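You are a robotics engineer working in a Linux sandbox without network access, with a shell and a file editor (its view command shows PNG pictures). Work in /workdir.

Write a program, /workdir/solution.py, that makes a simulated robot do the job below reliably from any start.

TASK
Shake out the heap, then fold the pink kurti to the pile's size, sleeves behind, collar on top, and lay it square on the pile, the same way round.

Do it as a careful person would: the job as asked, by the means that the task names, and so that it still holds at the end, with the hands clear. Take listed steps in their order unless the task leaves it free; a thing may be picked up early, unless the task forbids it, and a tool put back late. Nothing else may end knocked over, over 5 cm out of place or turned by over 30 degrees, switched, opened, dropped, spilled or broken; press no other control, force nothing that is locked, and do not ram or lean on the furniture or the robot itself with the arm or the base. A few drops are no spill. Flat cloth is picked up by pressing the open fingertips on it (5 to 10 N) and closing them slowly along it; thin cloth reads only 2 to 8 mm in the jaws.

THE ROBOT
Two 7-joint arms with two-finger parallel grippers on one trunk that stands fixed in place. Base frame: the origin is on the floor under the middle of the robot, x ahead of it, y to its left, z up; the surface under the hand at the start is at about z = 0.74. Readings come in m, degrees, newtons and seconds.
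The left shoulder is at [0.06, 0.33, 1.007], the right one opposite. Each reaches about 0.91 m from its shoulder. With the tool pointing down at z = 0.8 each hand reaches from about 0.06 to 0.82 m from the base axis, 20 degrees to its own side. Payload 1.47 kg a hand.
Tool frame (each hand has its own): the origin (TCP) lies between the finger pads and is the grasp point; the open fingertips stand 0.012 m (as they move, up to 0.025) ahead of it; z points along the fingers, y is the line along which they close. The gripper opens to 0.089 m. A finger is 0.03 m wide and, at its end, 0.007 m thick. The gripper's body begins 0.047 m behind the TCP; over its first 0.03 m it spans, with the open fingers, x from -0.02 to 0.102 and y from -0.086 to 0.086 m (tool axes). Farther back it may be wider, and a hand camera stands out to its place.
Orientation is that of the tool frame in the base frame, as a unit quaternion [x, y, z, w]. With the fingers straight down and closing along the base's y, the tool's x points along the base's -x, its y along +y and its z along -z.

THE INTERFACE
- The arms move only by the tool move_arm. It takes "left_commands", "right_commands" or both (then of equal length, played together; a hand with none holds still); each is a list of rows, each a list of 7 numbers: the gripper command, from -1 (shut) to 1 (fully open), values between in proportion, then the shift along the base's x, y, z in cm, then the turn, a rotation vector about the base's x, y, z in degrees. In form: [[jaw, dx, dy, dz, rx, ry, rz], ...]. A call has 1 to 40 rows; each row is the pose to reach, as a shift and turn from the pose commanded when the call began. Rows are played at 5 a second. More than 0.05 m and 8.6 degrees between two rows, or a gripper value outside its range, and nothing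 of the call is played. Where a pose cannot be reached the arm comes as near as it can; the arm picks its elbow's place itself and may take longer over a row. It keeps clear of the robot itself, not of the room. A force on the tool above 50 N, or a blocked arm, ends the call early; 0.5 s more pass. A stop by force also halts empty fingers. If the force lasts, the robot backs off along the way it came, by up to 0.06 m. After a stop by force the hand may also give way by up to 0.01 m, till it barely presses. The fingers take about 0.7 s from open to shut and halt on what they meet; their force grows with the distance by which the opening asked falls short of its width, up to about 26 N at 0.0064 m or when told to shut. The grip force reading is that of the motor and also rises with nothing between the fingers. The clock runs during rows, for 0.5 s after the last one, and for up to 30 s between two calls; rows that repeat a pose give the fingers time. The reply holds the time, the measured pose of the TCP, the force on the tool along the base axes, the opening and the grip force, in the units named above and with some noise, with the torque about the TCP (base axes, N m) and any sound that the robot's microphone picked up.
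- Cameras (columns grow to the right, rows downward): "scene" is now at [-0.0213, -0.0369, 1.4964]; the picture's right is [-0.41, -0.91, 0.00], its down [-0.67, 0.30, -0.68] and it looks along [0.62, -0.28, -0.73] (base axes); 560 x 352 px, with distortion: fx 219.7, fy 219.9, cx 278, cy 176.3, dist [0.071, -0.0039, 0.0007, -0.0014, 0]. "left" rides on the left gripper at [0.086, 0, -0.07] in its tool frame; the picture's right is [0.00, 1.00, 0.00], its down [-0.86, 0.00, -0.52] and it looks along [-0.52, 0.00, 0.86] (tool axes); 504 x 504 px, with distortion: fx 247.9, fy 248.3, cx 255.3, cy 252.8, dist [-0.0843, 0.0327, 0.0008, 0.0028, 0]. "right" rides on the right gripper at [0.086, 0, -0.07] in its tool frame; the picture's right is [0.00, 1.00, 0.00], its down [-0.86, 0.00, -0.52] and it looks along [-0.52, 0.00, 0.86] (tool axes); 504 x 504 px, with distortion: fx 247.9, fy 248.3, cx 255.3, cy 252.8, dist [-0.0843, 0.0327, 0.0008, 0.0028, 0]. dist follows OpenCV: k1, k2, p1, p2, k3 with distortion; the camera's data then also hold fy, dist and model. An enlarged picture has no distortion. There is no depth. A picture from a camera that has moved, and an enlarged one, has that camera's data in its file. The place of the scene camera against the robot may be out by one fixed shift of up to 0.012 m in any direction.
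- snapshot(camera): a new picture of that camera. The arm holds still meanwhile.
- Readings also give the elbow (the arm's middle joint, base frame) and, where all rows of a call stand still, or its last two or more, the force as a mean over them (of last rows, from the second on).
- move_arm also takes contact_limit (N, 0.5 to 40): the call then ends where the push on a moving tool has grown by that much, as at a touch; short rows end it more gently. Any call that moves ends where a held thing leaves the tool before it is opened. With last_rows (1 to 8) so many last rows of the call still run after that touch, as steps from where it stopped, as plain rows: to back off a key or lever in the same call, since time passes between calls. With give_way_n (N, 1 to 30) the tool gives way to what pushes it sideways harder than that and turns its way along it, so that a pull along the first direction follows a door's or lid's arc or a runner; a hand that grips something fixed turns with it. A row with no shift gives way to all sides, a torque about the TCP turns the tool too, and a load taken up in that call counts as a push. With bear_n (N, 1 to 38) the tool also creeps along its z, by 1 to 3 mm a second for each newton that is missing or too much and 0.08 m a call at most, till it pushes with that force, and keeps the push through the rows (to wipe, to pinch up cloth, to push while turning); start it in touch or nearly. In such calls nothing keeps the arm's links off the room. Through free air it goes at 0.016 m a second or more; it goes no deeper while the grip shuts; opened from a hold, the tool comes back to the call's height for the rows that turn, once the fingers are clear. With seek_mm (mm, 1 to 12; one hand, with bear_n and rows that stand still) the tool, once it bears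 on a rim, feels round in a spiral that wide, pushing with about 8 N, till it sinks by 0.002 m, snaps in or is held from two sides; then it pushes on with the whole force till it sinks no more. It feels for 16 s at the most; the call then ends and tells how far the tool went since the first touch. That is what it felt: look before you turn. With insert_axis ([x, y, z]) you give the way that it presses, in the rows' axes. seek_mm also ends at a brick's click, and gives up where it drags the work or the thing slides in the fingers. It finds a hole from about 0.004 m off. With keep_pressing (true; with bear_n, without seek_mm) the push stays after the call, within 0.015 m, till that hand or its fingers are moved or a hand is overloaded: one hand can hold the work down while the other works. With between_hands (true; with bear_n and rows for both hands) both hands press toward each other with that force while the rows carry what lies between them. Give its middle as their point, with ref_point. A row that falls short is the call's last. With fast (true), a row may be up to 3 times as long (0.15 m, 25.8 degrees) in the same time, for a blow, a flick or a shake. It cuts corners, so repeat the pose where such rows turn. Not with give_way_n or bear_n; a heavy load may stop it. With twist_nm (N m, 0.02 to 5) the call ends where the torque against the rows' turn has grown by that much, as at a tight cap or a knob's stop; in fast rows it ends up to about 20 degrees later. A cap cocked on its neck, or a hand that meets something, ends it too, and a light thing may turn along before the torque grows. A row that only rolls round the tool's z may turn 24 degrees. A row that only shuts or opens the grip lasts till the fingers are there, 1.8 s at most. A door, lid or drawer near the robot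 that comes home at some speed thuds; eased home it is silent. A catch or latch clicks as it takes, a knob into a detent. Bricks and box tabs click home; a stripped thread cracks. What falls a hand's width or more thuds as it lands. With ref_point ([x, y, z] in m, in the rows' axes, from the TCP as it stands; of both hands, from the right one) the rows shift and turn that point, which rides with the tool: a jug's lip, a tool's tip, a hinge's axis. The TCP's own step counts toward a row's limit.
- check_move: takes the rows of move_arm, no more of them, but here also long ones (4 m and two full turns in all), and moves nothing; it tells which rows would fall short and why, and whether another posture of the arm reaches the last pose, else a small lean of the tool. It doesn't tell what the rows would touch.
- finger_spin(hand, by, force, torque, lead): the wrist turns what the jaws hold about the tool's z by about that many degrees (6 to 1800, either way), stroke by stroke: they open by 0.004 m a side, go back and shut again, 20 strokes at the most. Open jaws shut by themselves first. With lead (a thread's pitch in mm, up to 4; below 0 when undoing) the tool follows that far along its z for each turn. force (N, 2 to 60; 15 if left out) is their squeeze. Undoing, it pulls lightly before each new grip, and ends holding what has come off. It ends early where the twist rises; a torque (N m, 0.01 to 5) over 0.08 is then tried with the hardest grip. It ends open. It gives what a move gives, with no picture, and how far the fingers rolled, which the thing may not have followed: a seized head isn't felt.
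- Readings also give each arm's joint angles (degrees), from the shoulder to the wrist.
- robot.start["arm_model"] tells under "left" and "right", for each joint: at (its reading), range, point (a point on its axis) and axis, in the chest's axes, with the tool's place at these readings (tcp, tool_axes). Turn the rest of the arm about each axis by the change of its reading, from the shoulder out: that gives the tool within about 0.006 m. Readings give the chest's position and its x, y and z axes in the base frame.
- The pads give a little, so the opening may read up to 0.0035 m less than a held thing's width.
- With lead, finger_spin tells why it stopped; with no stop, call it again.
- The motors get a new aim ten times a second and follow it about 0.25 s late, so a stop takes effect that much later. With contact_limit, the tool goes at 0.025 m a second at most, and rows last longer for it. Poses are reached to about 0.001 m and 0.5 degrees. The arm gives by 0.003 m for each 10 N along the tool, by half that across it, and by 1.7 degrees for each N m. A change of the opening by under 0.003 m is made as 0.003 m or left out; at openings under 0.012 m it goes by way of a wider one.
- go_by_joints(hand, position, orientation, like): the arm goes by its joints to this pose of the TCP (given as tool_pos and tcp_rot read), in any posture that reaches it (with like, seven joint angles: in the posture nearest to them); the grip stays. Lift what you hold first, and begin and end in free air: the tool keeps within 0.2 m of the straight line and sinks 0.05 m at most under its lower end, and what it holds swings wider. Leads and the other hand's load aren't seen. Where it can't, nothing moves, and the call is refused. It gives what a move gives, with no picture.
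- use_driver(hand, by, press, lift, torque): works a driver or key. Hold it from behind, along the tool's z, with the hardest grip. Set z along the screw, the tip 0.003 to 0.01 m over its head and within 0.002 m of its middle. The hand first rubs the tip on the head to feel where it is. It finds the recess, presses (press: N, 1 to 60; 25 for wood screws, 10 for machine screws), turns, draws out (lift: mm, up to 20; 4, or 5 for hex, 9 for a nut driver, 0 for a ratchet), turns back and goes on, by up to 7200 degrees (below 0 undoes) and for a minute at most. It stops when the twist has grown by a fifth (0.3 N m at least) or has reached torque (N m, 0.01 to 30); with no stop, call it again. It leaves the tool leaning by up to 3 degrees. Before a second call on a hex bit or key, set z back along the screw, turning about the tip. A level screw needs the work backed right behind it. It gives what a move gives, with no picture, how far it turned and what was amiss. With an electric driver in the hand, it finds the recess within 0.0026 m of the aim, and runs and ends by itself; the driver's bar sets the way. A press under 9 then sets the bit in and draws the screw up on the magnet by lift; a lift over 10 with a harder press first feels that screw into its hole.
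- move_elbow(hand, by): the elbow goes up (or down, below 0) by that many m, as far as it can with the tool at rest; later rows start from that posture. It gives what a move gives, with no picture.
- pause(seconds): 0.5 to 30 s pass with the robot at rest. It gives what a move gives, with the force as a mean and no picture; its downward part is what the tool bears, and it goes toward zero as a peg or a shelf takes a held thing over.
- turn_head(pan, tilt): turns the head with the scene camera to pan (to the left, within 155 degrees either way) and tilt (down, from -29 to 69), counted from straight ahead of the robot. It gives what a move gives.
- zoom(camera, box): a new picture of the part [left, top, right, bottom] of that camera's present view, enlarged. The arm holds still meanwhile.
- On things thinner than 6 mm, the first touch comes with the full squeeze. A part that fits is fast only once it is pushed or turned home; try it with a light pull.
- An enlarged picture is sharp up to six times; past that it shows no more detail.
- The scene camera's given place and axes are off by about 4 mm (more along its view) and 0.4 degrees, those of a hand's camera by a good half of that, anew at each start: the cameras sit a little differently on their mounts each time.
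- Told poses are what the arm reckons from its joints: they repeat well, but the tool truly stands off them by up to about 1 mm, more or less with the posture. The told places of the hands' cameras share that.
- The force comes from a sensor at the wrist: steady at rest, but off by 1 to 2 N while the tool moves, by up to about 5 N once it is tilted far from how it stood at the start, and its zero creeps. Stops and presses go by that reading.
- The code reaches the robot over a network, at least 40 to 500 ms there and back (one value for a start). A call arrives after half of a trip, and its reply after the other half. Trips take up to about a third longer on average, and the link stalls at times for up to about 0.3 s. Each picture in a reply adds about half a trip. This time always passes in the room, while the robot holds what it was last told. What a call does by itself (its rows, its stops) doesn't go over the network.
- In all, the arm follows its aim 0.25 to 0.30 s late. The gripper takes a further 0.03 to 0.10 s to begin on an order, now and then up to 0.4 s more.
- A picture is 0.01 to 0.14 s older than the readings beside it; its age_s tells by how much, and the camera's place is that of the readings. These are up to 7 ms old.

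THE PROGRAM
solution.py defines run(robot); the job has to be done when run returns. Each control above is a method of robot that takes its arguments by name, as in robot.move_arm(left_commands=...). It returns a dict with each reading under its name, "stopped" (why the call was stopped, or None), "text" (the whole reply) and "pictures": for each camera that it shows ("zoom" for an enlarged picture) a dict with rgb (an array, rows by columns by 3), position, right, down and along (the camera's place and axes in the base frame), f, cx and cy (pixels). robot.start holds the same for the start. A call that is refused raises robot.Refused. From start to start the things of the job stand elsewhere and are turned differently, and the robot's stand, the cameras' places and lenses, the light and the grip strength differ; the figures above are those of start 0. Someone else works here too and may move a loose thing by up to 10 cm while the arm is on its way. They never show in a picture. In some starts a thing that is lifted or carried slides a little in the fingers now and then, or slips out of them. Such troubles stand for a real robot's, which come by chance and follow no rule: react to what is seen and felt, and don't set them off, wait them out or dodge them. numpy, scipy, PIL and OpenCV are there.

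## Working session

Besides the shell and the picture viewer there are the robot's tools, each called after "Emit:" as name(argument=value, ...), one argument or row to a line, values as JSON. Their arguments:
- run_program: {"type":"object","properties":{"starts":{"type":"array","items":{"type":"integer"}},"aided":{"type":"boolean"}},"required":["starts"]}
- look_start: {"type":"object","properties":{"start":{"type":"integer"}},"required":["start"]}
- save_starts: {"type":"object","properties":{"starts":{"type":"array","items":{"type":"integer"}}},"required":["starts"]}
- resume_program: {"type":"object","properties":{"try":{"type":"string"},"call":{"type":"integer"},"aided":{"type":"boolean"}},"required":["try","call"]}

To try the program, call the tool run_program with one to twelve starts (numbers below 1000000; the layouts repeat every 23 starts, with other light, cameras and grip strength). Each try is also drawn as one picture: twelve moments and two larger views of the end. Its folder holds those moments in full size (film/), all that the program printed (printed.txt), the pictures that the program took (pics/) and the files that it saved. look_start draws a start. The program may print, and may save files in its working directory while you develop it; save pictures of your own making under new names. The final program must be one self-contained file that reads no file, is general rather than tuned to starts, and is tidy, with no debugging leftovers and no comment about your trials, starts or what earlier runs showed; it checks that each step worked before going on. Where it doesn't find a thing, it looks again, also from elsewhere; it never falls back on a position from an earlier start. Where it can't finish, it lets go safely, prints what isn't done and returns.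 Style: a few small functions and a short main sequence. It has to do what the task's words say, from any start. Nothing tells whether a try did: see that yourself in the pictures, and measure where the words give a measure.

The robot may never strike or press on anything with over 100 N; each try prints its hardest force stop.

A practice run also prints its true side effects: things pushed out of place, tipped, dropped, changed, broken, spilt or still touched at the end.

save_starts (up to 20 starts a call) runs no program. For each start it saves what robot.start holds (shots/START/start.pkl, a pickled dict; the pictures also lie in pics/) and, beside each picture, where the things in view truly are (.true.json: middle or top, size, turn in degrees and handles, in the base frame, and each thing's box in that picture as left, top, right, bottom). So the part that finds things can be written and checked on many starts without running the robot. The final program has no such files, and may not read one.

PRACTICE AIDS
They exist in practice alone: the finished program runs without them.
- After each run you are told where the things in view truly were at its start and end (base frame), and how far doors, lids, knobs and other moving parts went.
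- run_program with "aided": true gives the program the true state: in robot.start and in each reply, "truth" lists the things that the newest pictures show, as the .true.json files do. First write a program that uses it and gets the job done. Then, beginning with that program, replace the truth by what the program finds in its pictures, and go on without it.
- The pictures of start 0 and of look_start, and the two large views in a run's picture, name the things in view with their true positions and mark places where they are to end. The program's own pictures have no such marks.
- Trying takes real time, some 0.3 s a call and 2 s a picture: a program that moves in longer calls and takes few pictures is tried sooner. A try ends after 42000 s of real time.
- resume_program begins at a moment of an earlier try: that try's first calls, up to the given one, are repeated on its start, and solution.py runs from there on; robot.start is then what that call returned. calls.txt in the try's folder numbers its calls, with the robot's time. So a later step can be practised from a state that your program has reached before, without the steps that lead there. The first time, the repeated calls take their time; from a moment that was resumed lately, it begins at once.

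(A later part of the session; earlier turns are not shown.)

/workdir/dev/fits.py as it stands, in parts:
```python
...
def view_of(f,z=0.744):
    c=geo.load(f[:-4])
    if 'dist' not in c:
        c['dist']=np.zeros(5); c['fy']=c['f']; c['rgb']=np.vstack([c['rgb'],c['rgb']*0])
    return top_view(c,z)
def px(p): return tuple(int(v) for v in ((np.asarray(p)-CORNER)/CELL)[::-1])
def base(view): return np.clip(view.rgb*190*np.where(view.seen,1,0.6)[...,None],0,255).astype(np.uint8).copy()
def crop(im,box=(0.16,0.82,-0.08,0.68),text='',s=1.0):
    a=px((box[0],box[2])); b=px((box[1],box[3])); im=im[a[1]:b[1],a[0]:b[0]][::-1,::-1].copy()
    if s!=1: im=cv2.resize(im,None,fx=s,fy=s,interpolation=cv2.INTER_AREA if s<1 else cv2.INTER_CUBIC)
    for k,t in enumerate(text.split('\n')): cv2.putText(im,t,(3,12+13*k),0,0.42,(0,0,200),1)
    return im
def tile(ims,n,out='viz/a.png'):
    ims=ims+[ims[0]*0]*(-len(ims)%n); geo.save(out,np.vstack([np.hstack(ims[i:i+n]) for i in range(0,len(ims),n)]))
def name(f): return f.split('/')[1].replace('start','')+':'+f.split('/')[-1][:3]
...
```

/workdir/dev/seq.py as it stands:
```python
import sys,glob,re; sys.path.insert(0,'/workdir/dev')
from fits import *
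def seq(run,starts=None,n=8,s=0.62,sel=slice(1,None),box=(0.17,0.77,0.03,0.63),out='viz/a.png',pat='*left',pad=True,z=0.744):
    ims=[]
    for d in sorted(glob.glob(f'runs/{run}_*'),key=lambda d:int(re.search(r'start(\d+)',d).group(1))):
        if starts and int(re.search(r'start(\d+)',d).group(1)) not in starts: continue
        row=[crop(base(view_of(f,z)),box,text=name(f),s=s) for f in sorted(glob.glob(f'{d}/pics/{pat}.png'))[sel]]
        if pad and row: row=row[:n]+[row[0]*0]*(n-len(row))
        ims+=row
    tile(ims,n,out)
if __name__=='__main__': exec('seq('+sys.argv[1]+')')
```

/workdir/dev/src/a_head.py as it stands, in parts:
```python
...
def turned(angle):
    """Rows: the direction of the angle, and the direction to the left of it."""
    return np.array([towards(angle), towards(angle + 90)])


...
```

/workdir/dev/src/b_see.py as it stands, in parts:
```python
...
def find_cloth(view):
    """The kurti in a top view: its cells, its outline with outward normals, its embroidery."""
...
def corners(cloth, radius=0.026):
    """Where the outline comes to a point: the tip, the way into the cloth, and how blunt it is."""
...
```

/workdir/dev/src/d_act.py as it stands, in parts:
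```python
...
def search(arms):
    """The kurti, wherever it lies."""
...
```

Emit:
run_program(
  starts=[13,14,15,18,19,20,21,22,4,5,10,0],
  aided=true,
)

```text
start 13: the program ran to its end; ended at 273 s after 111 calls; force stops 0; side effects: none; picture: runs/018_start13/film.png
truly, at the start (base frame, m): pink kurti middle [0.607, -0.357, 0.772], its own corners (two of the hem, then the upper outer ends) [[0.605, -0.278, 0.741], [0.611, -0.351, 0.741], [0.507, -0.404, 0.741], [0.686, -0.305, 0.741]], the middle of its top edge [0.582, -0.441, 0.745], 21% lying open; folded yellow kurti middle [0.444, -0.09, 0.771], turned -82.0 degrees; folded green kurti middle [0.455, -0.079, 0.75], turned -85.0 degrees
truly, at the end (base frame, m): pink kurti middle [0.423, -0.096, 0.796], its own corners (two of the hem, then the upper outer ends) [[0.444, -0.048, 0.783], [0.49, -0.133, 0.786], [0.454, -0.13, 0.798], [0.439, -0.056, 0.798]], the middle of its top edge [0.56, -0.075, 0.773], 29% lying open; folded yellow kurti middle [0.44, -0.09, 0.771], turned -82.0 degrees; folded green kurti middle [0.451, -0.08, 0.75], turned -84.0 degrees

start 14: the program ran to its end; ended at 284 s after 114 calls; force stops 0; side effects: none; picture: runs/018_start14/film.png
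truly, at the start (base frame, m): pink kurti middle [0.672, -0.365, 0.772], its own corners (two of the hem, then the upper outer ends) [[0.659, -0.286, 0.741], [0.674, -0.358, 0.741], [0.579, -0.425, 0.741], [0.742, -0.302, 0.741]], the middle of its top edge [0.658, -0.451, 0.745], 21% lying open; folded yellow kurti middle [0.434, -0.116, 0.771], turned -103.0 degrees; folded green kurti middle [0.444, -0.116, 0.75], turned -106.0 degrees
truly, at the end (base frame, m): pink kurti middle [0.431, -0.121, 0.799], its own corners (two of the hem, then the upper outer ends) [[0.513, -0.091, 0.784], [0.459, -0.205, 0.783], [0.434, -0.203, 0.806], [0.467, -0.067, 0.795]], the middle of its top edge [0.544, -0.157, 0.768], 29% lying open; folded yellow kurti middle [0.43, -0.115, 0.771], turned -104.0 degrees; folded green kurti middle [0.439, -0.115, 0.75], turned -107.0 degrees

start 15: the program ran to its end; ended at 306 s after 126 calls; force stops 0; side effects: none; picture: runs/018_start15/film.png
truly, at the start (base frame, m): pink kurti middle [0.697, -0.318, 0.772], its own corners (two of the hem, then the upper outer ends) [[0.693, -0.238, 0.741], [0.701, -0.311, 0.741], [0.599, -0.367, 0.741], [0.774, -0.263, 0.741]], the middle of its top edge [0.675, -0.402, 0.745], 20% lying open; folded yellow kurti middle [0.438, -0.096, 0.771], turned -80.0 degrees; folded green kurti middle [0.449, -0.084, 0.75], turned -82.0 degrees
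truly, at the end (base frame, m): pink kurti middle [0.419, -0.1, 0.799], its own corners (two of the hem, then the upper outer ends) [[0.478, -0.004, 0.784], [0.506, -0.142, 0.785], [0.433, -0.118, 0.8], [0.414, -0.041, 0.8]], the middle of its top edge [0.542, -0.078, 0.774], 26% lying open; folded yellow kurti middle [0.423, -0.099, 0.771], turned -80.0 degrees; folded green kurti middle [0.434, -0.087, 0.75], turned -82.0 degrees

start 18: the program ran to its end; ended at 273 s after 104 calls; force stops 0; side effects: none; picture: runs/018_start18/film.png
truly, at the start (base frame, m): pink kurti middle [0.676, -0.282, 0.772], its own corners (two of the hem, then the upper outer ends) [[0.652, -0.207, 0.741], [0.678, -0.275, 0.741], [0.593, -0.355, 0.741], [0.737, -0.21, 0.741]], the middle of its top edge [0.675, -0.369, 0.745], 20% lying open; folded yellow kurti middle [0.446, -0.096, 0.771], turned -100.0 degrees; folded green kurti middle [0.456, -0.099, 0.75], turned -102.0 degrees
truly, at the end (base frame, m): pink kurti middle [0.437, -0.09, 0.79], its own corners (two of the hem, then the upper outer ends) [[0.413, -0.084, 0.784], [0.417, -0.145, 0.783], [0.471, -0.141, 0.795], [0.528, 0.024, 0.741]], the middle of its top edge [0.559, -0.165, 0.775], 38% lying open; folded yellow kurti middle [0.446, -0.096, 0.771], turned -100.0 degrees; folded green kurti middle [0.456, -0.099, 0.75], turned -102.0 degrees

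start 19: the program ran to its end; ended at 251 s after 104 calls; force stops 0; side effects: none; picture: runs/018_start19/film.png
truly, at the start (base frame, m): pink kurti middle [0.644, -0.366, 0.772], its own corners (two of the hem, then the upper outer ends) [[0.652, -0.287, 0.741], [0.648, -0.36, 0.741], [0.539, -0.4, 0.741], [0.728, -0.324, 0.741]], the middle of its top edge [0.608, -0.446, 0.745], 21% lying open; folded yellow kurti middle [0.36, -0.107, 0.771], turned -91.0 degrees; folded green kurti middle [0.37, -0.105, 0.75], turned -94.0 degrees
truly, at the end (base frame, m): pink kurti middle [0.335, -0.11, 0.799], its own corners (two of the hem, then the upper outer ends) [[0.272, -0.086, 0.783], [0.402, -0.138, 0.788], [0.37, -0.167, 0.797], [0.346, -0.052, 0.783]], the middle of its top edge [0.469, -0.105, 0.783], 28% lying open; folded yellow kurti middle [0.357, -0.107, 0.771], turned -90.0 degrees; folded green kurti middle [0.367, -0.104, 0.75], turned -93.0 degrees

start 20: the program ran to its end; ended at 284 s after 126 calls; force stops 0; side effects: none; picture: runs/018_start20/film.png
truly, at the start (base frame, m): pink kurti middle [0.674, -0.382, 0.772], its own corners (two of the hem, then the upper outer ends) [[0.671, -0.303, 0.741], [0.678, -0.375, 0.741], [0.575, -0.43, 0.741], [0.752, -0.328, 0.741]], the middle of its top edge [0.65, -0.465, 0.745], 21% lying open; folded yellow kurti middle [0.344, -0.082, 0.771], turned -95.0 degrees; folded green kurti middle [0.354, -0.084, 0.75], turned -97.0 degrees
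truly, at the end (base frame, m): pink kurti middle [0.323, -0.082, 0.798], its own corners (two of the hem, then the upper outer ends) [[0.413, -0.039, 0.783], [0.415, -0.125, 0.788], [0.324, -0.123, 0.794], [0.332, -0.046, 0.794]], the middle of its top edge [0.436, -0.093, 0.783], 24% lying open; folded yellow kurti middle [0.347, -0.082, 0.771], turned -95.0 degrees; folded green kurti middle [0.357, -0.084, 0.75], turned -97.0 degrees

start 21: the program ran to its end; ended at 275 s after 119 calls; force stops 0; side effects: none; picture: runs/018_start21/film.png
truly, at the start (base frame, m): pink kurti middle [0.699, -0.352, 0.772], its own corners (two of the hem, then the upper outer ends) [[0.706, -0.273, 0.741], [0.703, -0.346, 0.741], [0.594, -0.386, 0.741], [0.783, -0.31, 0.741]], the middle of its top edge [0.664, -0.432, 0.745], 20% lying open; folded yellow kurti middle [0.433, -0.093, 0.771], turned -104.0 degrees; folded green kurti middle [0.442, -0.094, 0.75], turned -107.0 degrees
truly, at the end (base frame, m): pink kurti middle [0.405, 0.335, 0.746], its own corners (two of the hem, then the upper outer ends) [[0.275, 0.105, 0.742], [0.444, 0.28, 0.742], [0.322, 0.597, 0.748], [0.587, 0.2, 0.749]], the middle of its top edge [0.524, 0.451, 0.742], 65% lying open; folded yellow kurti middle [0.433, -0.093, 0.771], turned -104.0 degrees; folded green kurti middle [0.442, -0.094, 0.75], turned -107.0 degrees; teal end bead middle [0.635, 0.761, 0.749], turned 90.0 degrees; pearl thread middle [0.708, 0.663, 0.745]

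start 22: the program ran to its end; ended at 221 s after 90 calls; force stops 0; side effects: none; picture: runs/018_start22/film.png
truly, at the start (base frame, m): pink kurti middle [0.672, -0.329, 0.772], its own corners (two of the hem, then the upper outer ends) [[0.66, -0.25, 0.741], [0.675, -0.322, 0.741], [0.578, -0.387, 0.741], [0.743, -0.267, 0.741]], the middle of its top edge [0.657, -0.415, 0.745], 20% lying open; folded yellow kurti middle [0.396, -0.14, 0.771], turned -103.0 degrees; folded green kurti middle [0.405, -0.14, 0.75], turned -106.0 degrees
truly, at the end (base frame, m): pink kurti middle [0.387, 0.347, 0.754], its own corners (two of the hem, then the upper outer ends) [[0.281, 0.385, 0.745], [0.282, 0.338, 0.745], [0.389, 0.304, 0.755], [0.383, 0.412, 0.758]], the middle of its top edge [0.282, 0.347, 0.742], 25% lying open

start 4: the program ran to its end; ended at 274 s after 119 calls; force stops 0; side effects: none; picture: runs/018_start4/film.png
truly, at the start (base frame, m): pink kurti middle [0.69, -0.316, 0.772], its own corners (two of the hem, then the upper outer ends) [[0.668, -0.239, 0.741], [0.692, -0.308, 0.741], [0.604, -0.385, 0.741], [0.753, -0.245, 0.741]], the middle of its top edge [0.686, -0.403, 0.745], 20% lying open; folded yellow kurti middle [0.4, -0.147, 0.771], turned -59.0 degrees; folded green kurti middle [0.406, -0.142, 0.75], turned -62.0 degrees
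truly, at the end (base frame, m): pink kurti middle [0.37, -0.163, 0.794], its own corners (two of the hem, then the upper outer ends) [[0.383, -0.119, 0.796], [0.501, -0.19, 0.79], [0.408, -0.185, 0.79], [0.359, -0.114, 0.793]], the middle of its top edge [0.48, -0.099, 0.783], 29% lying open; folded yellow kurti middle [0.389, -0.152, 0.771], turned -57.0 degrees; folded green kurti middle [0.394, -0.146, 0.75], turned -60.0 degrees

start 5: the program ran to its end; ended at 252 s after 115 calls; force stops 0; side effects: none; picture: runs/018_start5/film.png
truly, at the start (base frame, m): pink kurti middle [0.686, -0.347, 0.772], its own corners (two of the hem, then the upper outer ends) [[0.666, -0.27, 0.741], [0.688, -0.34, 0.741], [0.599, -0.415, 0.741], [0.75, -0.278, 0.741]], the middle of its top edge [0.68, -0.434, 0.745], 21% lying open; folded yellow kurti middle [0.443, -0.08, 0.771], turned -64.0 degrees; folded green kurti middle [0.45, -0.075, 0.75], turned -67.0 degrees
truly, at the end (base frame, m): pink kurti middle [0.424, -0.088, 0.798], its own corners (two of the hem, then the upper outer ends) [[0.48, -0.033, 0.801], [0.542, -0.12, 0.796], [0.463, -0.121, 0.796], [0.42, -0.025, 0.794]], the middle of its top edge [0.534, -0.031, 0.782], 25% lying open; folded yellow kurti middle [0.432, -0.086, 0.771], turned -63.0 degrees; folded green kurti middle [0.438, -0.081, 0.75], turned -66.0 degrees

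start 10: the program ran to its end; ended at 260 s after 119 calls; force stops 0; side effects: none; picture: runs/018_start10/film.png
truly, at the start (base frame, m): pink kurti middle [0.663, -0.378, 0.772], its own corners (two of the hem, then the upper outer ends) [[0.656, -0.299, 0.741], [0.667, -0.371, 0.741], [0.567, -0.431, 0.741], [0.738, -0.32, 0.741]], the middle of its top edge [0.644, -0.462, 0.745], 20% lying open; folded yellow kurti middle [0.433, -0.093, 0.771], turned -109.0 degrees; folded green kurti middle [0.442, -0.091, 0.75], turned -111.0 degrees
truly, at the end (base frame, m): pink kurti middle [0.411, -0.091, 0.795], its own corners (two of the hem, then the upper outer ends) [[0.507, -0.017, 0.757], [0.427, -0.176, 0.79], [0.434, -0.146, 0.795], [0.446, -0.045, 0.794]], the middle of its top edge [0.532, -0.128, 0.783], 30% lying open; folded yellow kurti middle [0.428, -0.092, 0.771], turned -109.0 degrees; folded green kurti middle [0.438, -0.09, 0.75], turned -112.0 degrees

start 0: the program ran to its end; ended at 270 s after 113 calls; force stops 0; side effects: none; picture: runs/018_start0/film.png
truly, at the start (base frame, m): pink kurti middle [0.662, -0.377, 0.772], its own corners (two of the hem, then the upper outer ends) [[0.661, -0.298, 0.741], [0.666, -0.371, 0.741], [0.562, -0.422, 0.741], [0.742, -0.326, 0.741]], the middle of its top edge [0.636, -0.46, 0.745], 21% lying open; folded yellow kurti middle [0.389, -0.077, 0.771], turned -81.0 degrees; folded green kurti middle [0.4, -0.066, 0.75], turned -83.0 degrees
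truly, at the end (base frame, m): pink kurti middle [0.35, -0.085, 0.795], its own corners (two of the hem, then the upper outer ends) [[0.441, -0.058, 0.793], [0.457, -0.099, 0.786], [0.38, -0.133, 0.793], [0.368, -0.015, 0.796]], the middle of its top edge [0.465, -0.078, 0.784], 25% lying open; folded yellow kurti middle [0.389, -0.077, 0.771], turned -81.0 degrees; folded green kurti middle [0.4, -0.066, 0.75], turned -83.0 degrees
```

```bash
cd /workdir; python3 dev/brief.py 018 | grep -v PILE.*stackXX | sed -e 's/PILE.*true ([^)]*)//' -e 's/,tol:0.05,tmax:200//' -e 's/arc:1,wider:0.005,//'
```

```text
start0 2561s inset:0.01,back:0.04,touch:0.02,order:sleevehem,taper:0.02,hem:0.024,bite:(0.022,0.06),end:0.003 P55* P67* w.410 
     [corners c0.42 -162 U h0.94 -9 U] P72*/77* w.236 
    flat -5 [81 89 83 79] b0.999 o-0.202 0.184 [hem c0.67 -6 d h0.79 -5 d] P77*/65* w.230 
    flat -5 [77 94 82 75] b0.995 o-0.190 0.187 
       s-1 0.190 P43 z778 h-1 0.144 P41 z785 s1 0.178 P43* z785 h1 0.155 P43* z784 
      STRIP [-0.012  0.425] [[-72,93],[-75,94],[-82,94],[-80,90],[-72,85],[-63,76]] shape [0.434 0.177] fill 0.90 P84* z781 
      PACK [-0.022  0.204] [[-76,93],[-88,94],[-87,95]] shape [0.225 0.184] fill 0.90 
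       P91/96 stack [-23. -23.  -1.  -1.] aside -0.005 bare 0.0001 top 0.819 <end the kurti is not square on the pile>
start4 2619s inset:0.014,back:0.04,touch:0.02,order:sleevehem,taper:0.012,hem:0.018,bite:(0.022,0.06),end:0.003 P67* P59* w.420 
     [corners c0.32 -159 U h0.96 -8 U] P63*/67* w.235 
    flat -5 [81 89 90 80] b0.999 o-0.197 0.190 
       s-1 0.197 P44* z779 h-1 0.123 P63 z779 h-1 0.103 P67 z784 s1 0.181 P37 z784 h1 0.139 P44* z778 
      STRIP [-0.005  0.431] [[-76,86],[-81,87],[-87,89],[-88,88],[-88,82],[-80,82]] shape [0.433 0.178] fill 0.92 P63* z8 
      PACK [-0.001  0.216] [[-82,85],[-103,89],[-101,83]] shape [0.216 0.192] fill 0.88 
       P100/89 stack [-17.  -9. -14.  11.] aside -0.003 bare 0.0000 top 0.837 press 0.794 press 0.793 stack [-22.  -8. -15.  11.] aside -0.001 bare 0.0000 top 0.828 <end the kurti is not square on the pile>
start5 2478s inset:0.01,back:0.04,touch:0.02,order:hemsleeve,taper:0.02,hem:0.024,bite:(0.014,0.05),end:0.003 P76* P71 w.389 
     [corners c1.03 144 U h0.55 176 d] P36/60 w.456 
     [cuffs c0.25 162 d h0.91 -10 U] P36/36 w.243 
    flat -6 [87 96 72 88] b0.996 o-0.190 0.187 
       h-1 0.148 P56* z769 s-1 0.179 P52* z784 h1 0.144 P41 z781 s1 0.178 P56* z783 
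      STRIP [0.014 0.447] [[-73,88],[-80,91],[-86,94],[-78,91],[-70,86],[-61,82]] shape [0.428 0.179] fill 0.89 P52 z8 
      PACK [0.01 0.23] [[-73,86],[-78,92],[-81,98]] shape [0.218 0.179] fill 0.87 
       P92/88 stack [-7.  1.  3.  1.] aside -0.006 bare 0.0000 top 0.822
start10 2319s inset:0.014,back:0.02,touch:-0.01,order:hemsleeve,taper:0.012,hem:0.018,bite:(0.014,0.05),end:0.003 P45 P48 w.413 
     [corners c0.33 140 U h0.94 -10 U] P36/36 w.232 
    flat -6 [88 84 83 82] b0.998 o-0.208 0.198 
       h-1 0.157 P39 z771 s-1 0.189 P48* z777 h1 0.145 P39 z777 s1 0.184 P48* z782 h1 0.121 P64* z781 
      STRIP [0.011 0.451] [[-70,89],[-75,91],[-79,91],[-78,90],[-74,97],[-69,97]] shape [0.435 0.176] fill 0.90 P36 z809 
      PACK [0.018 0.234] [[-72,86],[-84,127],[-79,96]] shape [0.215 0.212] fill 0.79 
       P84/95 stack [ -7.   0. -15.   8.] aside -0.010 bare 0.0000 top 0.826 press 0.795 press 0.792 stack [ -9.   2. -13.  11.] aside -0.005 bare 0.0000 top 0.823
start13 2489s inset:0.01,back:0.04,touch:0.02,order:hemsleeve,taper:0.012,hem:0.024,bite:(0.022,0.06),end:0.003 P77* P56* w.428 
     [corners c0.35 -159 U h0.96 -8 U] P66*/59* w.240 
    flat -6 [86 95 83 88] b1.000 o-0.198 0.193 
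       h-1 0.153 P49* z766 s-1 0.192 P49* z776 h1 0.148 P53* z777 s1 0.189 P66* z778 
      STRIP [0.013 0.446] [[-80,78],[-87,81],[-96,81],[-95,90],[-84,92],[-74,89]] shape [0.428 0.189] fill 0.88 P35 z81 
      PACK [0.015 0.249] [[-85,72],[-87,80],[-94,93]] shape [0.233 0.189] fill 0.86 
       P80/88 stack [-26.  12.  -4.   3.] aside 0.000 bare 0.0000 top 0.828 <end the kurti is not square on the pile> press 0.795 press 0.794 stack [-28.  14.  -3.  -0.] aside 0.000 bare 0.0000 top 0.823 <end the kurti is not square on the pile>
start14 2546s inset:0.014,back:0.04,touch:0.02,order:hemsleeve,taper:0.02,hem:0.018,bite:(0.014,0.05),end:0.003 P67* P55* w.432 
     [corners c0.27 -165 U h0.96 -13 U] P41/72* w.244 
    flat -6 [87 92 91 91] b1.000 o-0.231 0.185 [hem c0.72 -8 d h0.91 -6 d] P77*/48 w.232 
    flat -6 [88 92 84 80] b0.998 o-0.198 0.205 
       h-1 0.154 P65* z768 s-1 0.176 P55* z786 h1 0.154 P55* z785 s1 0.172 P48* z785 
      STRIP [0.012 0.449] [[-79,86],[-88,90],[-86,96],[-78,91],[-70,86],[-61,80]] shape [0.434 0.184] fill 0.87 P43* z813 
      PACK [0.02  0.243] [[-79,82],[-84,89],[-86,96]] shape [0.221 0.184] fill 0.88 
       P53/72 stack [  1.  11. -21.  -1.] aside -0.012 bare 0.0000 top 0.829 <end the kurti is not square on the pile>
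start15 3300s inset:0.01,back:0.02,touch:-0.01,order:hemsleeve,taper:0.02,hem:0.024,bite:(0.014,0.05),end:0.003 P75* P68* w.404 
     [corners c0.33 -164 U h0.94 -13 U] P65*/37 w.243 
    flat -6 [94 91 68 87] b0.995 o-0.201 0.178 [hem c0.66 -7 d h0.67 -5 d] P54/65* w.344 
     [cuffs c0.34 -11 d h0.94 -5 d] P37/71* w.243 
    flat -6 [91 95 83 84] b0.999 o-0.203 0.188 
       h-1 0.154 P48* z772 s-1 0.186 P65* z779 h1 0.147 P48* z779 s1 0.177 P41 z779 
      STRIP [0.012 0.443] [[-77,76],[-84,83],[-90,89],[-80,89],[-72,89],[-63,75]] shape [0.428 0.178] fill 0.88 P54 z816 
      PACK [0.021 0.236] [[-82,70],[-84,81],[-87,91]] shape [0.215 0.178] fill 0.87 
       P85/95 stack [-5. -0. -2. -0.] aside -0.004 bare 0.0000 top 0.826
start18 2555s inset:0.014,back:0.02,touch:-0.01,order:sleevehem,taper:0.02,hem:0.018,bite:(0.014,0.05),end:0.003 P71* P65* w.413 
     [corners c0.38 -158 U h0.95 -6 U] P56*/36 w.241 
    flat -5 [89 88 82 86] b0.998 o-0.201 0.203 
       s-1 0.201 P60* z78 h-1 0.159 P48* z781 s1 0.201 P41* z783 h1 0.134 P41* z783 
      STRIP [-0.009  0.425] [[-71,93],[-74,94],[-81,96],[-79,95],[-67,89],[-57,89]] shape [0.43  0.177] fill 0.91 P20 z803 
      PACK [-0.007  0.247] [[-71,95],[-74,103],[-94,97]] shape [0.252 0.201] fill 0.79 
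       P27/56 stack [-29.  18. -18.  46.] aside -0.022 bare 0.0000 top 0.824 <end the kurti is not square on the pile>
start19 2273s inset:0.014,back:0.04,touch:0.02,order:hemsleeve,taper:0.02,hem:0.018,bite:(0.022,0.06),end:0.003 P79* P43 w.423 
     [corners c0.35 -164 U h0.96 -13 U] P41/48 w.237 
    flat -5 [88 96 80 88] b0.996 o-0.202 0.199 
       h-1 0.158 P43 z769 s-1 0.187 P48* z775 h1 0.148 P48* z775 s1 0.178 P53* z782 
      STRIP [0.015 0.448] [[-79,84],[-88,87],[-96,92],[-91,88],[-78,90],[-65,77]] shape [0.429 0.187] fill 0.87 P43 z803 
      PACK [0.016 0.246] [[-82,80],[-88,87],[-92,97]] shape [0.228 0.191] fill 0.86 
       P113/77 stack [-21.   8.  -9.  10.] aside -0.007 bare 0.0000 top 0.84 <end the kurti is not square on the pile>
start20 2666s inset:0.014,back:0.02,touch:-0.01,order:hemsleeve,taper:0.02,hem:0.018,bite:(0.022,0.06),end:0.003 P41 P48 w.422 
     [corners c0.32 -160 U h0.95 -10 U] P44/37 w.235 
    flat -5 [88 91 71 86] b0.992 o-0.210 0.181 [hem c0.64 -8 d h0.68 -5 d] P71/61 w.342 
     [cuffs c0.34 -36 d h0.97 -2 d] P41/41 w.237 
    flat -5 [87 95 82 88] b0.999 o-0.194 0.193 
       h-1 0.153 P48* z77 s-1 0.183 P61* z779 h1 0.145 P48* z779 s1 0.189 P44 z78 
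      STRIP [0.009 0.448] [[-68,84],[-82,92],[-87,95],[-82,95],[-76,91],[-71,78]] shape [0.434 0.184] fill 0.88 P68* z794 
      PACK [0.016 0.233] [[-70,77],[-81,90],[-84,107]] shape [0.217 0.191] fill 0.83 
       P92/112 stack [-6. -9. -6.  0.] aside -0.006 bare 0.0000 top 0.826
start21 3013s inset:0.01,back:0.02,touch:-0.01,order:sleevehem,taper:0.02,hem:0.024,bite:(0.014,0.05),end:0.003 P59* P77* w.424 
     [corners c0.20 -11 d h0.60 32 d] P65 P77* P43 w.479 
     [corners c0.69 -143 d h0.53 177 d] P56 P43 w.424 
     [corners c0.30 162 d h0.62 173 d] P68* P53 P40 w.484 <time>
start22 1914s inset:0.01,back:0.02,touch:-0.01,order:hemsleeve,taper:0.012,hem:0.024,bite:(0.022,0.06),end:0.003 P65* P60* w.428 
     [corners c0.29 -161 U h0.97 -11 U] P41/68* w.242 
    flat -4 [90 91 76 80] b0.995 o-0.201 0.193 
       h-1 0.151 P60* z773 s-1 0.196 P48* z774 h1 0.150 P41 z778 s1 0.177 P36 z778 
      STRIP [0.01  0.448] [[-68,89],[-75,91],[-81,96],[-87,102],[-83,98],[-71,92]] shape [0.434 0.188] fill 0.89 P56 z783 
      PACK [0.01  0.231] [[-73,97],[-77,95],[-87,102]] shape [0.218 0.188] fill 0.90 
       <raceback (most recent call last):>
```

```bash
cd /workdir; tail -22 runs/018_start22/log.txt | cut -c1-260; cat > dev/ends.py <<'E'
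import sys,glob,re; sys.path.insert(0,'/workdir/dev')
from fits import *
ims=[]
for d in sorted(glob.glob(f'runs/{sys.argv[1]}_*'),key=lambda d:int(re.search(r'start(\d+)',d).group(1))):
    sc=sorted(glob.glob(d+'/pics/*scene.png'))
    if len(sc)<2: continue
    k=sc[-1].split('/')[-1][:3]; fs=sorted(glob.glob(d+'/pics/*left.png')); before=[f for f in fs if f.split('/')[-1][:3]<k]; after=[f for f in fs if f.split('/')[-1][:3]>k]
    a=crop(base(view_of(before[-4])),(0.22,0.76,0.19,0.49),text=name(before[-4]),s=0.9); b=crop(base(view_of(before[-3])),(0.22,0.55,0.19,0.49),s=0.9)
    w=a.shape[1]
    c=cv2.resize(cv2.imread(sc[-1])[100:260,230:390,::-1],(w,w)); e=cv2.resize(cv2.imread(after[0])[75:275,155:355,::-1],(w,w),interpolation=cv2.INTER_AREA) if after else c*0
    ims.append(np.vstack([a,b,c,e]))
tile(ims,len(ims))
E
python3 dev/ends.py 018
```

```text
PILE 0.7727 [ 0.394 -0.137] -13.0 0.218 0.181 true ([0.396, -0.14, 0.771], -13.0)
[settle<find_pile] t=220.8 real=1914 rows=3  stop=None
    l [ 0.39   0.32   1.22   0.    12.     0.     0.089] err [-1  0  0] F [0.0, -1.1, 0.1] w 0.0887 0.1 q [20, -32, -10, 104, -7, 95, 9] el [-0.04  0.38  1.28]
CRASH Traceback (most recent call last):
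  File "solution.py", line 808, in run
    stack(arms,cloth,fit,pile)
    ~~~~~^^^^^^^^^^^^^^^^^^^^^
  File "solution.py", line 770, in stack
    arms.go_by_joints("right", REST["right"], OFF_WALL_AT_PILE)
    ~~~~~~~~~~~~~~~~~^^^^^^^^^^^^^^^^^^^^^^^^^^^^^^^^^^^^^^^^^^
  File "solution.py", line 357, in go_by_joints
    self.take(self.robot.go_by_joints(hand=hand, position=list(tool_centre(p)),
              ~~~~~~~~~~~~~~~~~~~~~~~^^^^^^^^^^^^^^^^^^^^^^^^^^^^^^^^^^^^^^^^^^
                                      orientation=list(tool_turn(p).as_quat()), like=like))
                                      ^^^^^^^^^^^^^^^^^^^^^^^^^^^^^^^^^^^^^^^^^^^^^^^^^^^^
    return self._answer()
           ~~~~~~~~~~~~^^
Refused: it found no way there; nothing moved
```

View /workdir/viz/a.png

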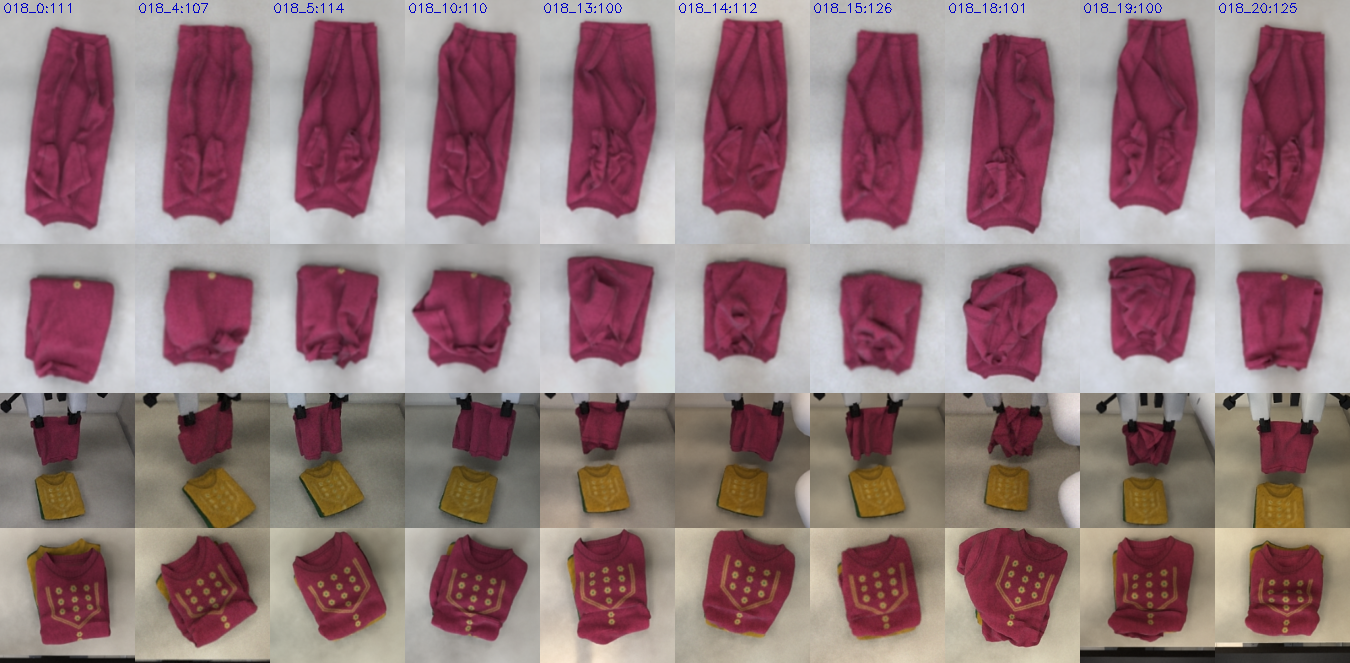

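```bash
cd /workdir; python3 - <<'E'
import sys,glob,re; sys.path.insert(0,'dev')
from fits import *
ims=[]
for run,ss in (('018',(0,4,5,10,20,22,13,14,15,18,19)),('016',(1,6,11,3,2))):
  for s in ss:
    d=f'runs/{run}_start{s}'; L=open(d+'/log.txt').read()
    m=re.findall(r'\[pinch<fold_over<fold_hem\].*\n    l \[(.*?)\] err \[(.*?)\] F (\[.*?\]) w (\S+) (\S+)',L)
    p=np.array(m[1][0].split(),float)
    e=re.findall(r'\[stack\].*\n    l .* F (\[.*?\]).*\n    r .* F (\[.*?\])',L)
    print(run,s,'z',p[2],'Fz',eval(m[1][2])[2],'| err',m[2][1],m[2][2],m[2][3],m[2][4],'| end',e[-1] if e else '')
    k=len(re.findall(r'truth',L[:L.index('[pinch<fold_over<fold_hem]')]))
    fs=sorted(glob.glob(d+'/pics/*left.png')); n=len(re.findall(r'^   truth',L[L.index('[pinch<fold_over<fold_hem]'):],re.M))
    calls=open(d+'/calls.txt').read()
    after={'018':3+(s!=22)+(s in(4,10,13)),'016':4}[run]
    f=fs[-after-1]; im=base(view_of(f,0.75)); im=np.clip(im*1.5,0,255).astype(np.uint8)
    T=turned(p[3]+90)
    for sg in (1,-1):
        q=p[:2]+np.array([(sg*p[6]/2,-.015),(sg*(p[6]/2+.007),-.015),(sg*(p[6]/2+.007),.015),(sg*p[6]/2,.015)])@T
        cv2.polylines(im,[np.array([px(a) for a in q])],True,(0,0,255),1)
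    ims.append(cv2.resize(crop(im,(p[0]-0.1,p[0]+0.05,p[1]-0.1,p[1]+0.1),s=2.6,text=name(f)),(260,195)))
tile(ims,6)
E
```

```text
018 0 z 0.747 Fz 0.2 | err  2 -1 -3 [-0.4, -0.1, 6.5] 0.0084 7.6 | end ('[1.1, -1.7, 0.7]', '[0.2, 1.7, 1.3]')
018 4 z 0.747 Fz 0.2 | err  1  0 -5 [-0.5, 0.0, 7.0] 0.0063 3.6 | end ('[1.3, -0.1, 4.5]', '[0.1, 0.9, 1.4]')
018 5 z 0.747 Fz -1.0 | err  2  0 -3 [-0.5, 0.3, 6.5] 0.0052 18.1 | end ('[1.0, 1.1, 3.5]', '[2.8, 0.8, 6.2]')
018 10 z 0.747 Fz 0.4 | err  1  0 -5 [-2.1, 0.2, 8.2] 0.0036 28.5 | end ('[-0.5, 0.6, 1.3]', '[0.4, -0.3, 2.1]')
018 20 z 0.747 Fz 0.5 | err  1  0 -2 [-0.4, -0.8, 6.7] 0.0068 7.4 | end ('[1.8, -0.7, 5.0]', '[0.8, -0.1, 2.7]')
018 22 z 0.747 Fz 0.3 | err  1  0 -2 [-1.2, -0.2, 7.2] 0.0056 17.5 | end 
018 13 z 0.747 Fz -0.3 | err  2 -1 -3 [-1.0, -0.9, 7.0] 0.0035 27.6 | end ('[0.4, 0.1, 1.0]', '[0.9, 0.4, 0.5]')
018 14 z 0.747 Fz 1.1 | err  1  0 -2 [-0.9, -0.2, 6.8] 0.0043 11.9 | end ('[0.3, 0.5, 0.5]', '[0.0, 0.0, 1.3]')
018 15 z 0.747 Fz 0.9 | err  3  1 -2 [0.9, 0.8, 6.6] 0.0054 16.2 | end ('[1.2, 1.2, 4.6]', '[1.0, -0.1, 3.0]')
018 18 z 0.747 Fz 1.6 | err  1  0 -2 [0.8, 0.0, 5.7] 0.002 21.7 | end ('[0.4, -0.3, -0.4]', '[1.2, -0.4, 1.0]')
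018 19 z 0.747 Fz 0.6 | err  1  0 -1 [-0.4, 0.2, 7.1] 0.0043 28.0 | end ('[0.4, -0.1, 1.4]', '[0.7, 0.0, 1.3]')
016 1 z 0.747 Fz 0.6 | err  2  0 -1 [-0.1, 0.4, 7.0] 0.008 8.9 | end 
016 6 z 0.747 Fz 0.3 | err  3 -1 -3 [0.7, 0.2, 6.8] 0.0038 27.5 | end 
016 11 z 0.747 Fz 0.1 | err  1  0 -3 [-0.6, 0.1, 6.8] 0.006 8.2 | end 
016 3 z 0.747 Fz 0.5 | err  1  0 -6 [-0.6, 0.0, 6.9] 0.006 7.2 | end 
016 2 z 0.747 Fz 0.7 | err  2  0 -2 [-1.5, 0.7, 7.7] 0.0052 6.1 | end 
```

View /workdir/viz/a.png

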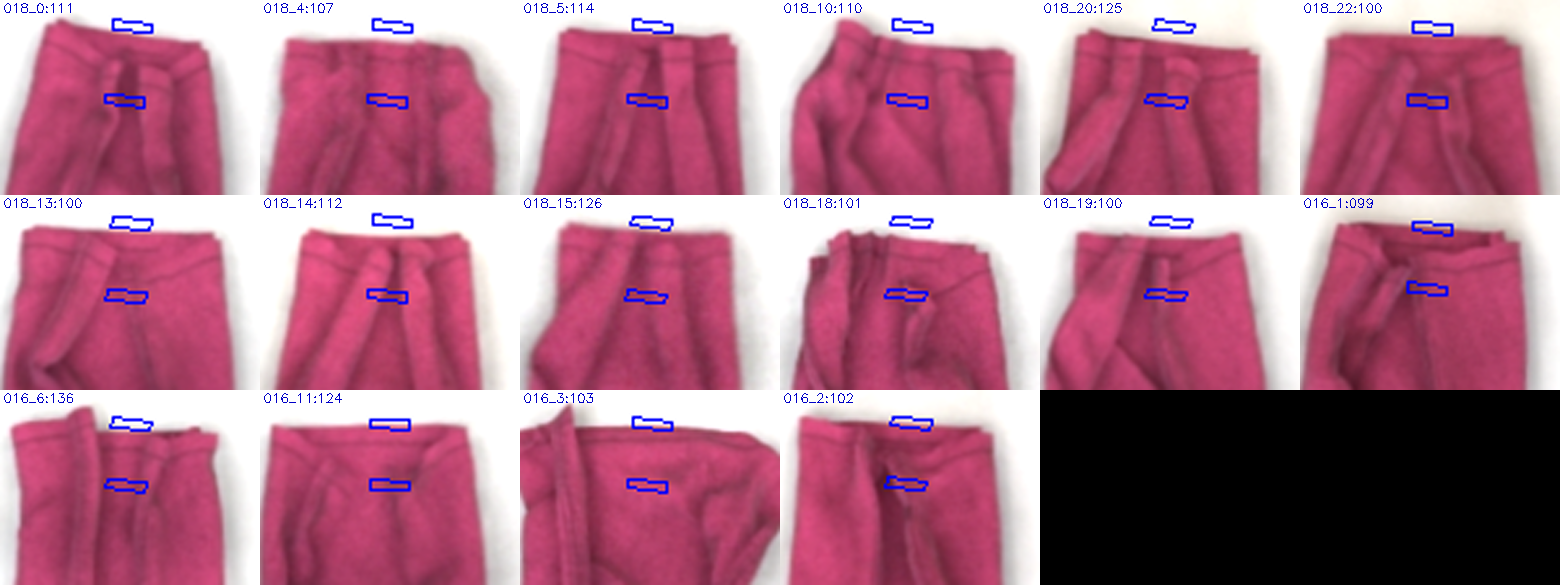

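```bash
cd /workdir; python3 - <<'E'
import cv2,glob,numpy as np
im=cv2.imread('runs/018_start5/film.png'); print(im.shape)
f=sorted(glob.glob('runs/018_start5/film/*'))[-1]; print(cv2.imread(f).shape)
H=im.shape[0]
cv2.imwrite('viz/a.png',im[int(H*0.55):])
E
```

```text
(1000, 1280, 3)
(400, 640, 3)
```

View /workdir/viz/a.png

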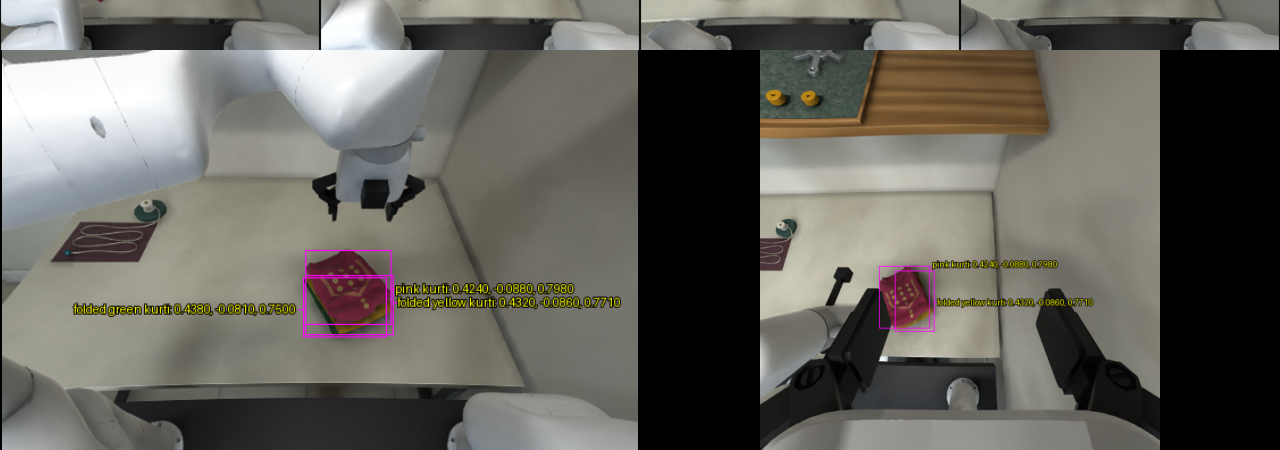

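```bash
cd /workdir; python3 dev/seq.py "'018',[21],n=12,s=0.62,sel=slice(1,13),box=(0.17,0.77,0.0,0.65),pat='*t',out='viz/b.png',pad=False"; python3 - <<'E'
import sys,glob,re; sys.path.insert(0,'dev')
from fits import *
fs=sorted(glob.glob('runs/018_start21/pics/*t.png'))[3:]
ims=[]
for f in fs:
    v=view_of(f); im=base(v); c=find_cloth(v)
    if c:
        for k in corners(c): cv2.circle(im,px(k.tip),3,(0,255,255),1)
    ims.append(crop(im,(0.17,0.77,0.0,0.7),text=name(f),s=0.7))
tile(ims,6)
E
grep -n "stopped\|!!" runs/018_start21/log.txt | cut -c1-140 | head
```

```text
16:[pinch<pick_up<shake_out] t=14.7 real=51 rows=2  stop=stopped in row 2 (right hand): the force on the tool changed by as much as was aske
18:   !! stopped in row 2 (right hand): the force on the tool changed by as much as was asked; the commanded pose now lies on the row's line
44:[lay_out<lay_by_corners<shake_out] t=52.2 real=630 rows=2  stop=stopped in row 2 (left hand): the force on the tool changed by as much as
47:   !! stopped in row 2 (left hand): the force on the tool changed by as much as was asked; the commanded pose now lies on the row's line,
130:[lay_out<lay_by_corners<lay_again<shake_out] t=132.2 real=1678 rows=2  stop=stopped in row 2 (right hand): the force on the tool changed
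133:   !! stopped in row 2 (right hand): the force on the tool changed by as much as was asked; the commanded pose now lies on the row's lin
190:[lay_out<lay_by_corners<lay_again<shake_out] t=188.1 real=2270 rows=2  stop=stopped in row 2 (left hand): the force on the tool changed 
193:   !! stopped in row 2 (left hand): the force on the tool changed by as much as was asked; the commanded pose now lies on the row's line
```

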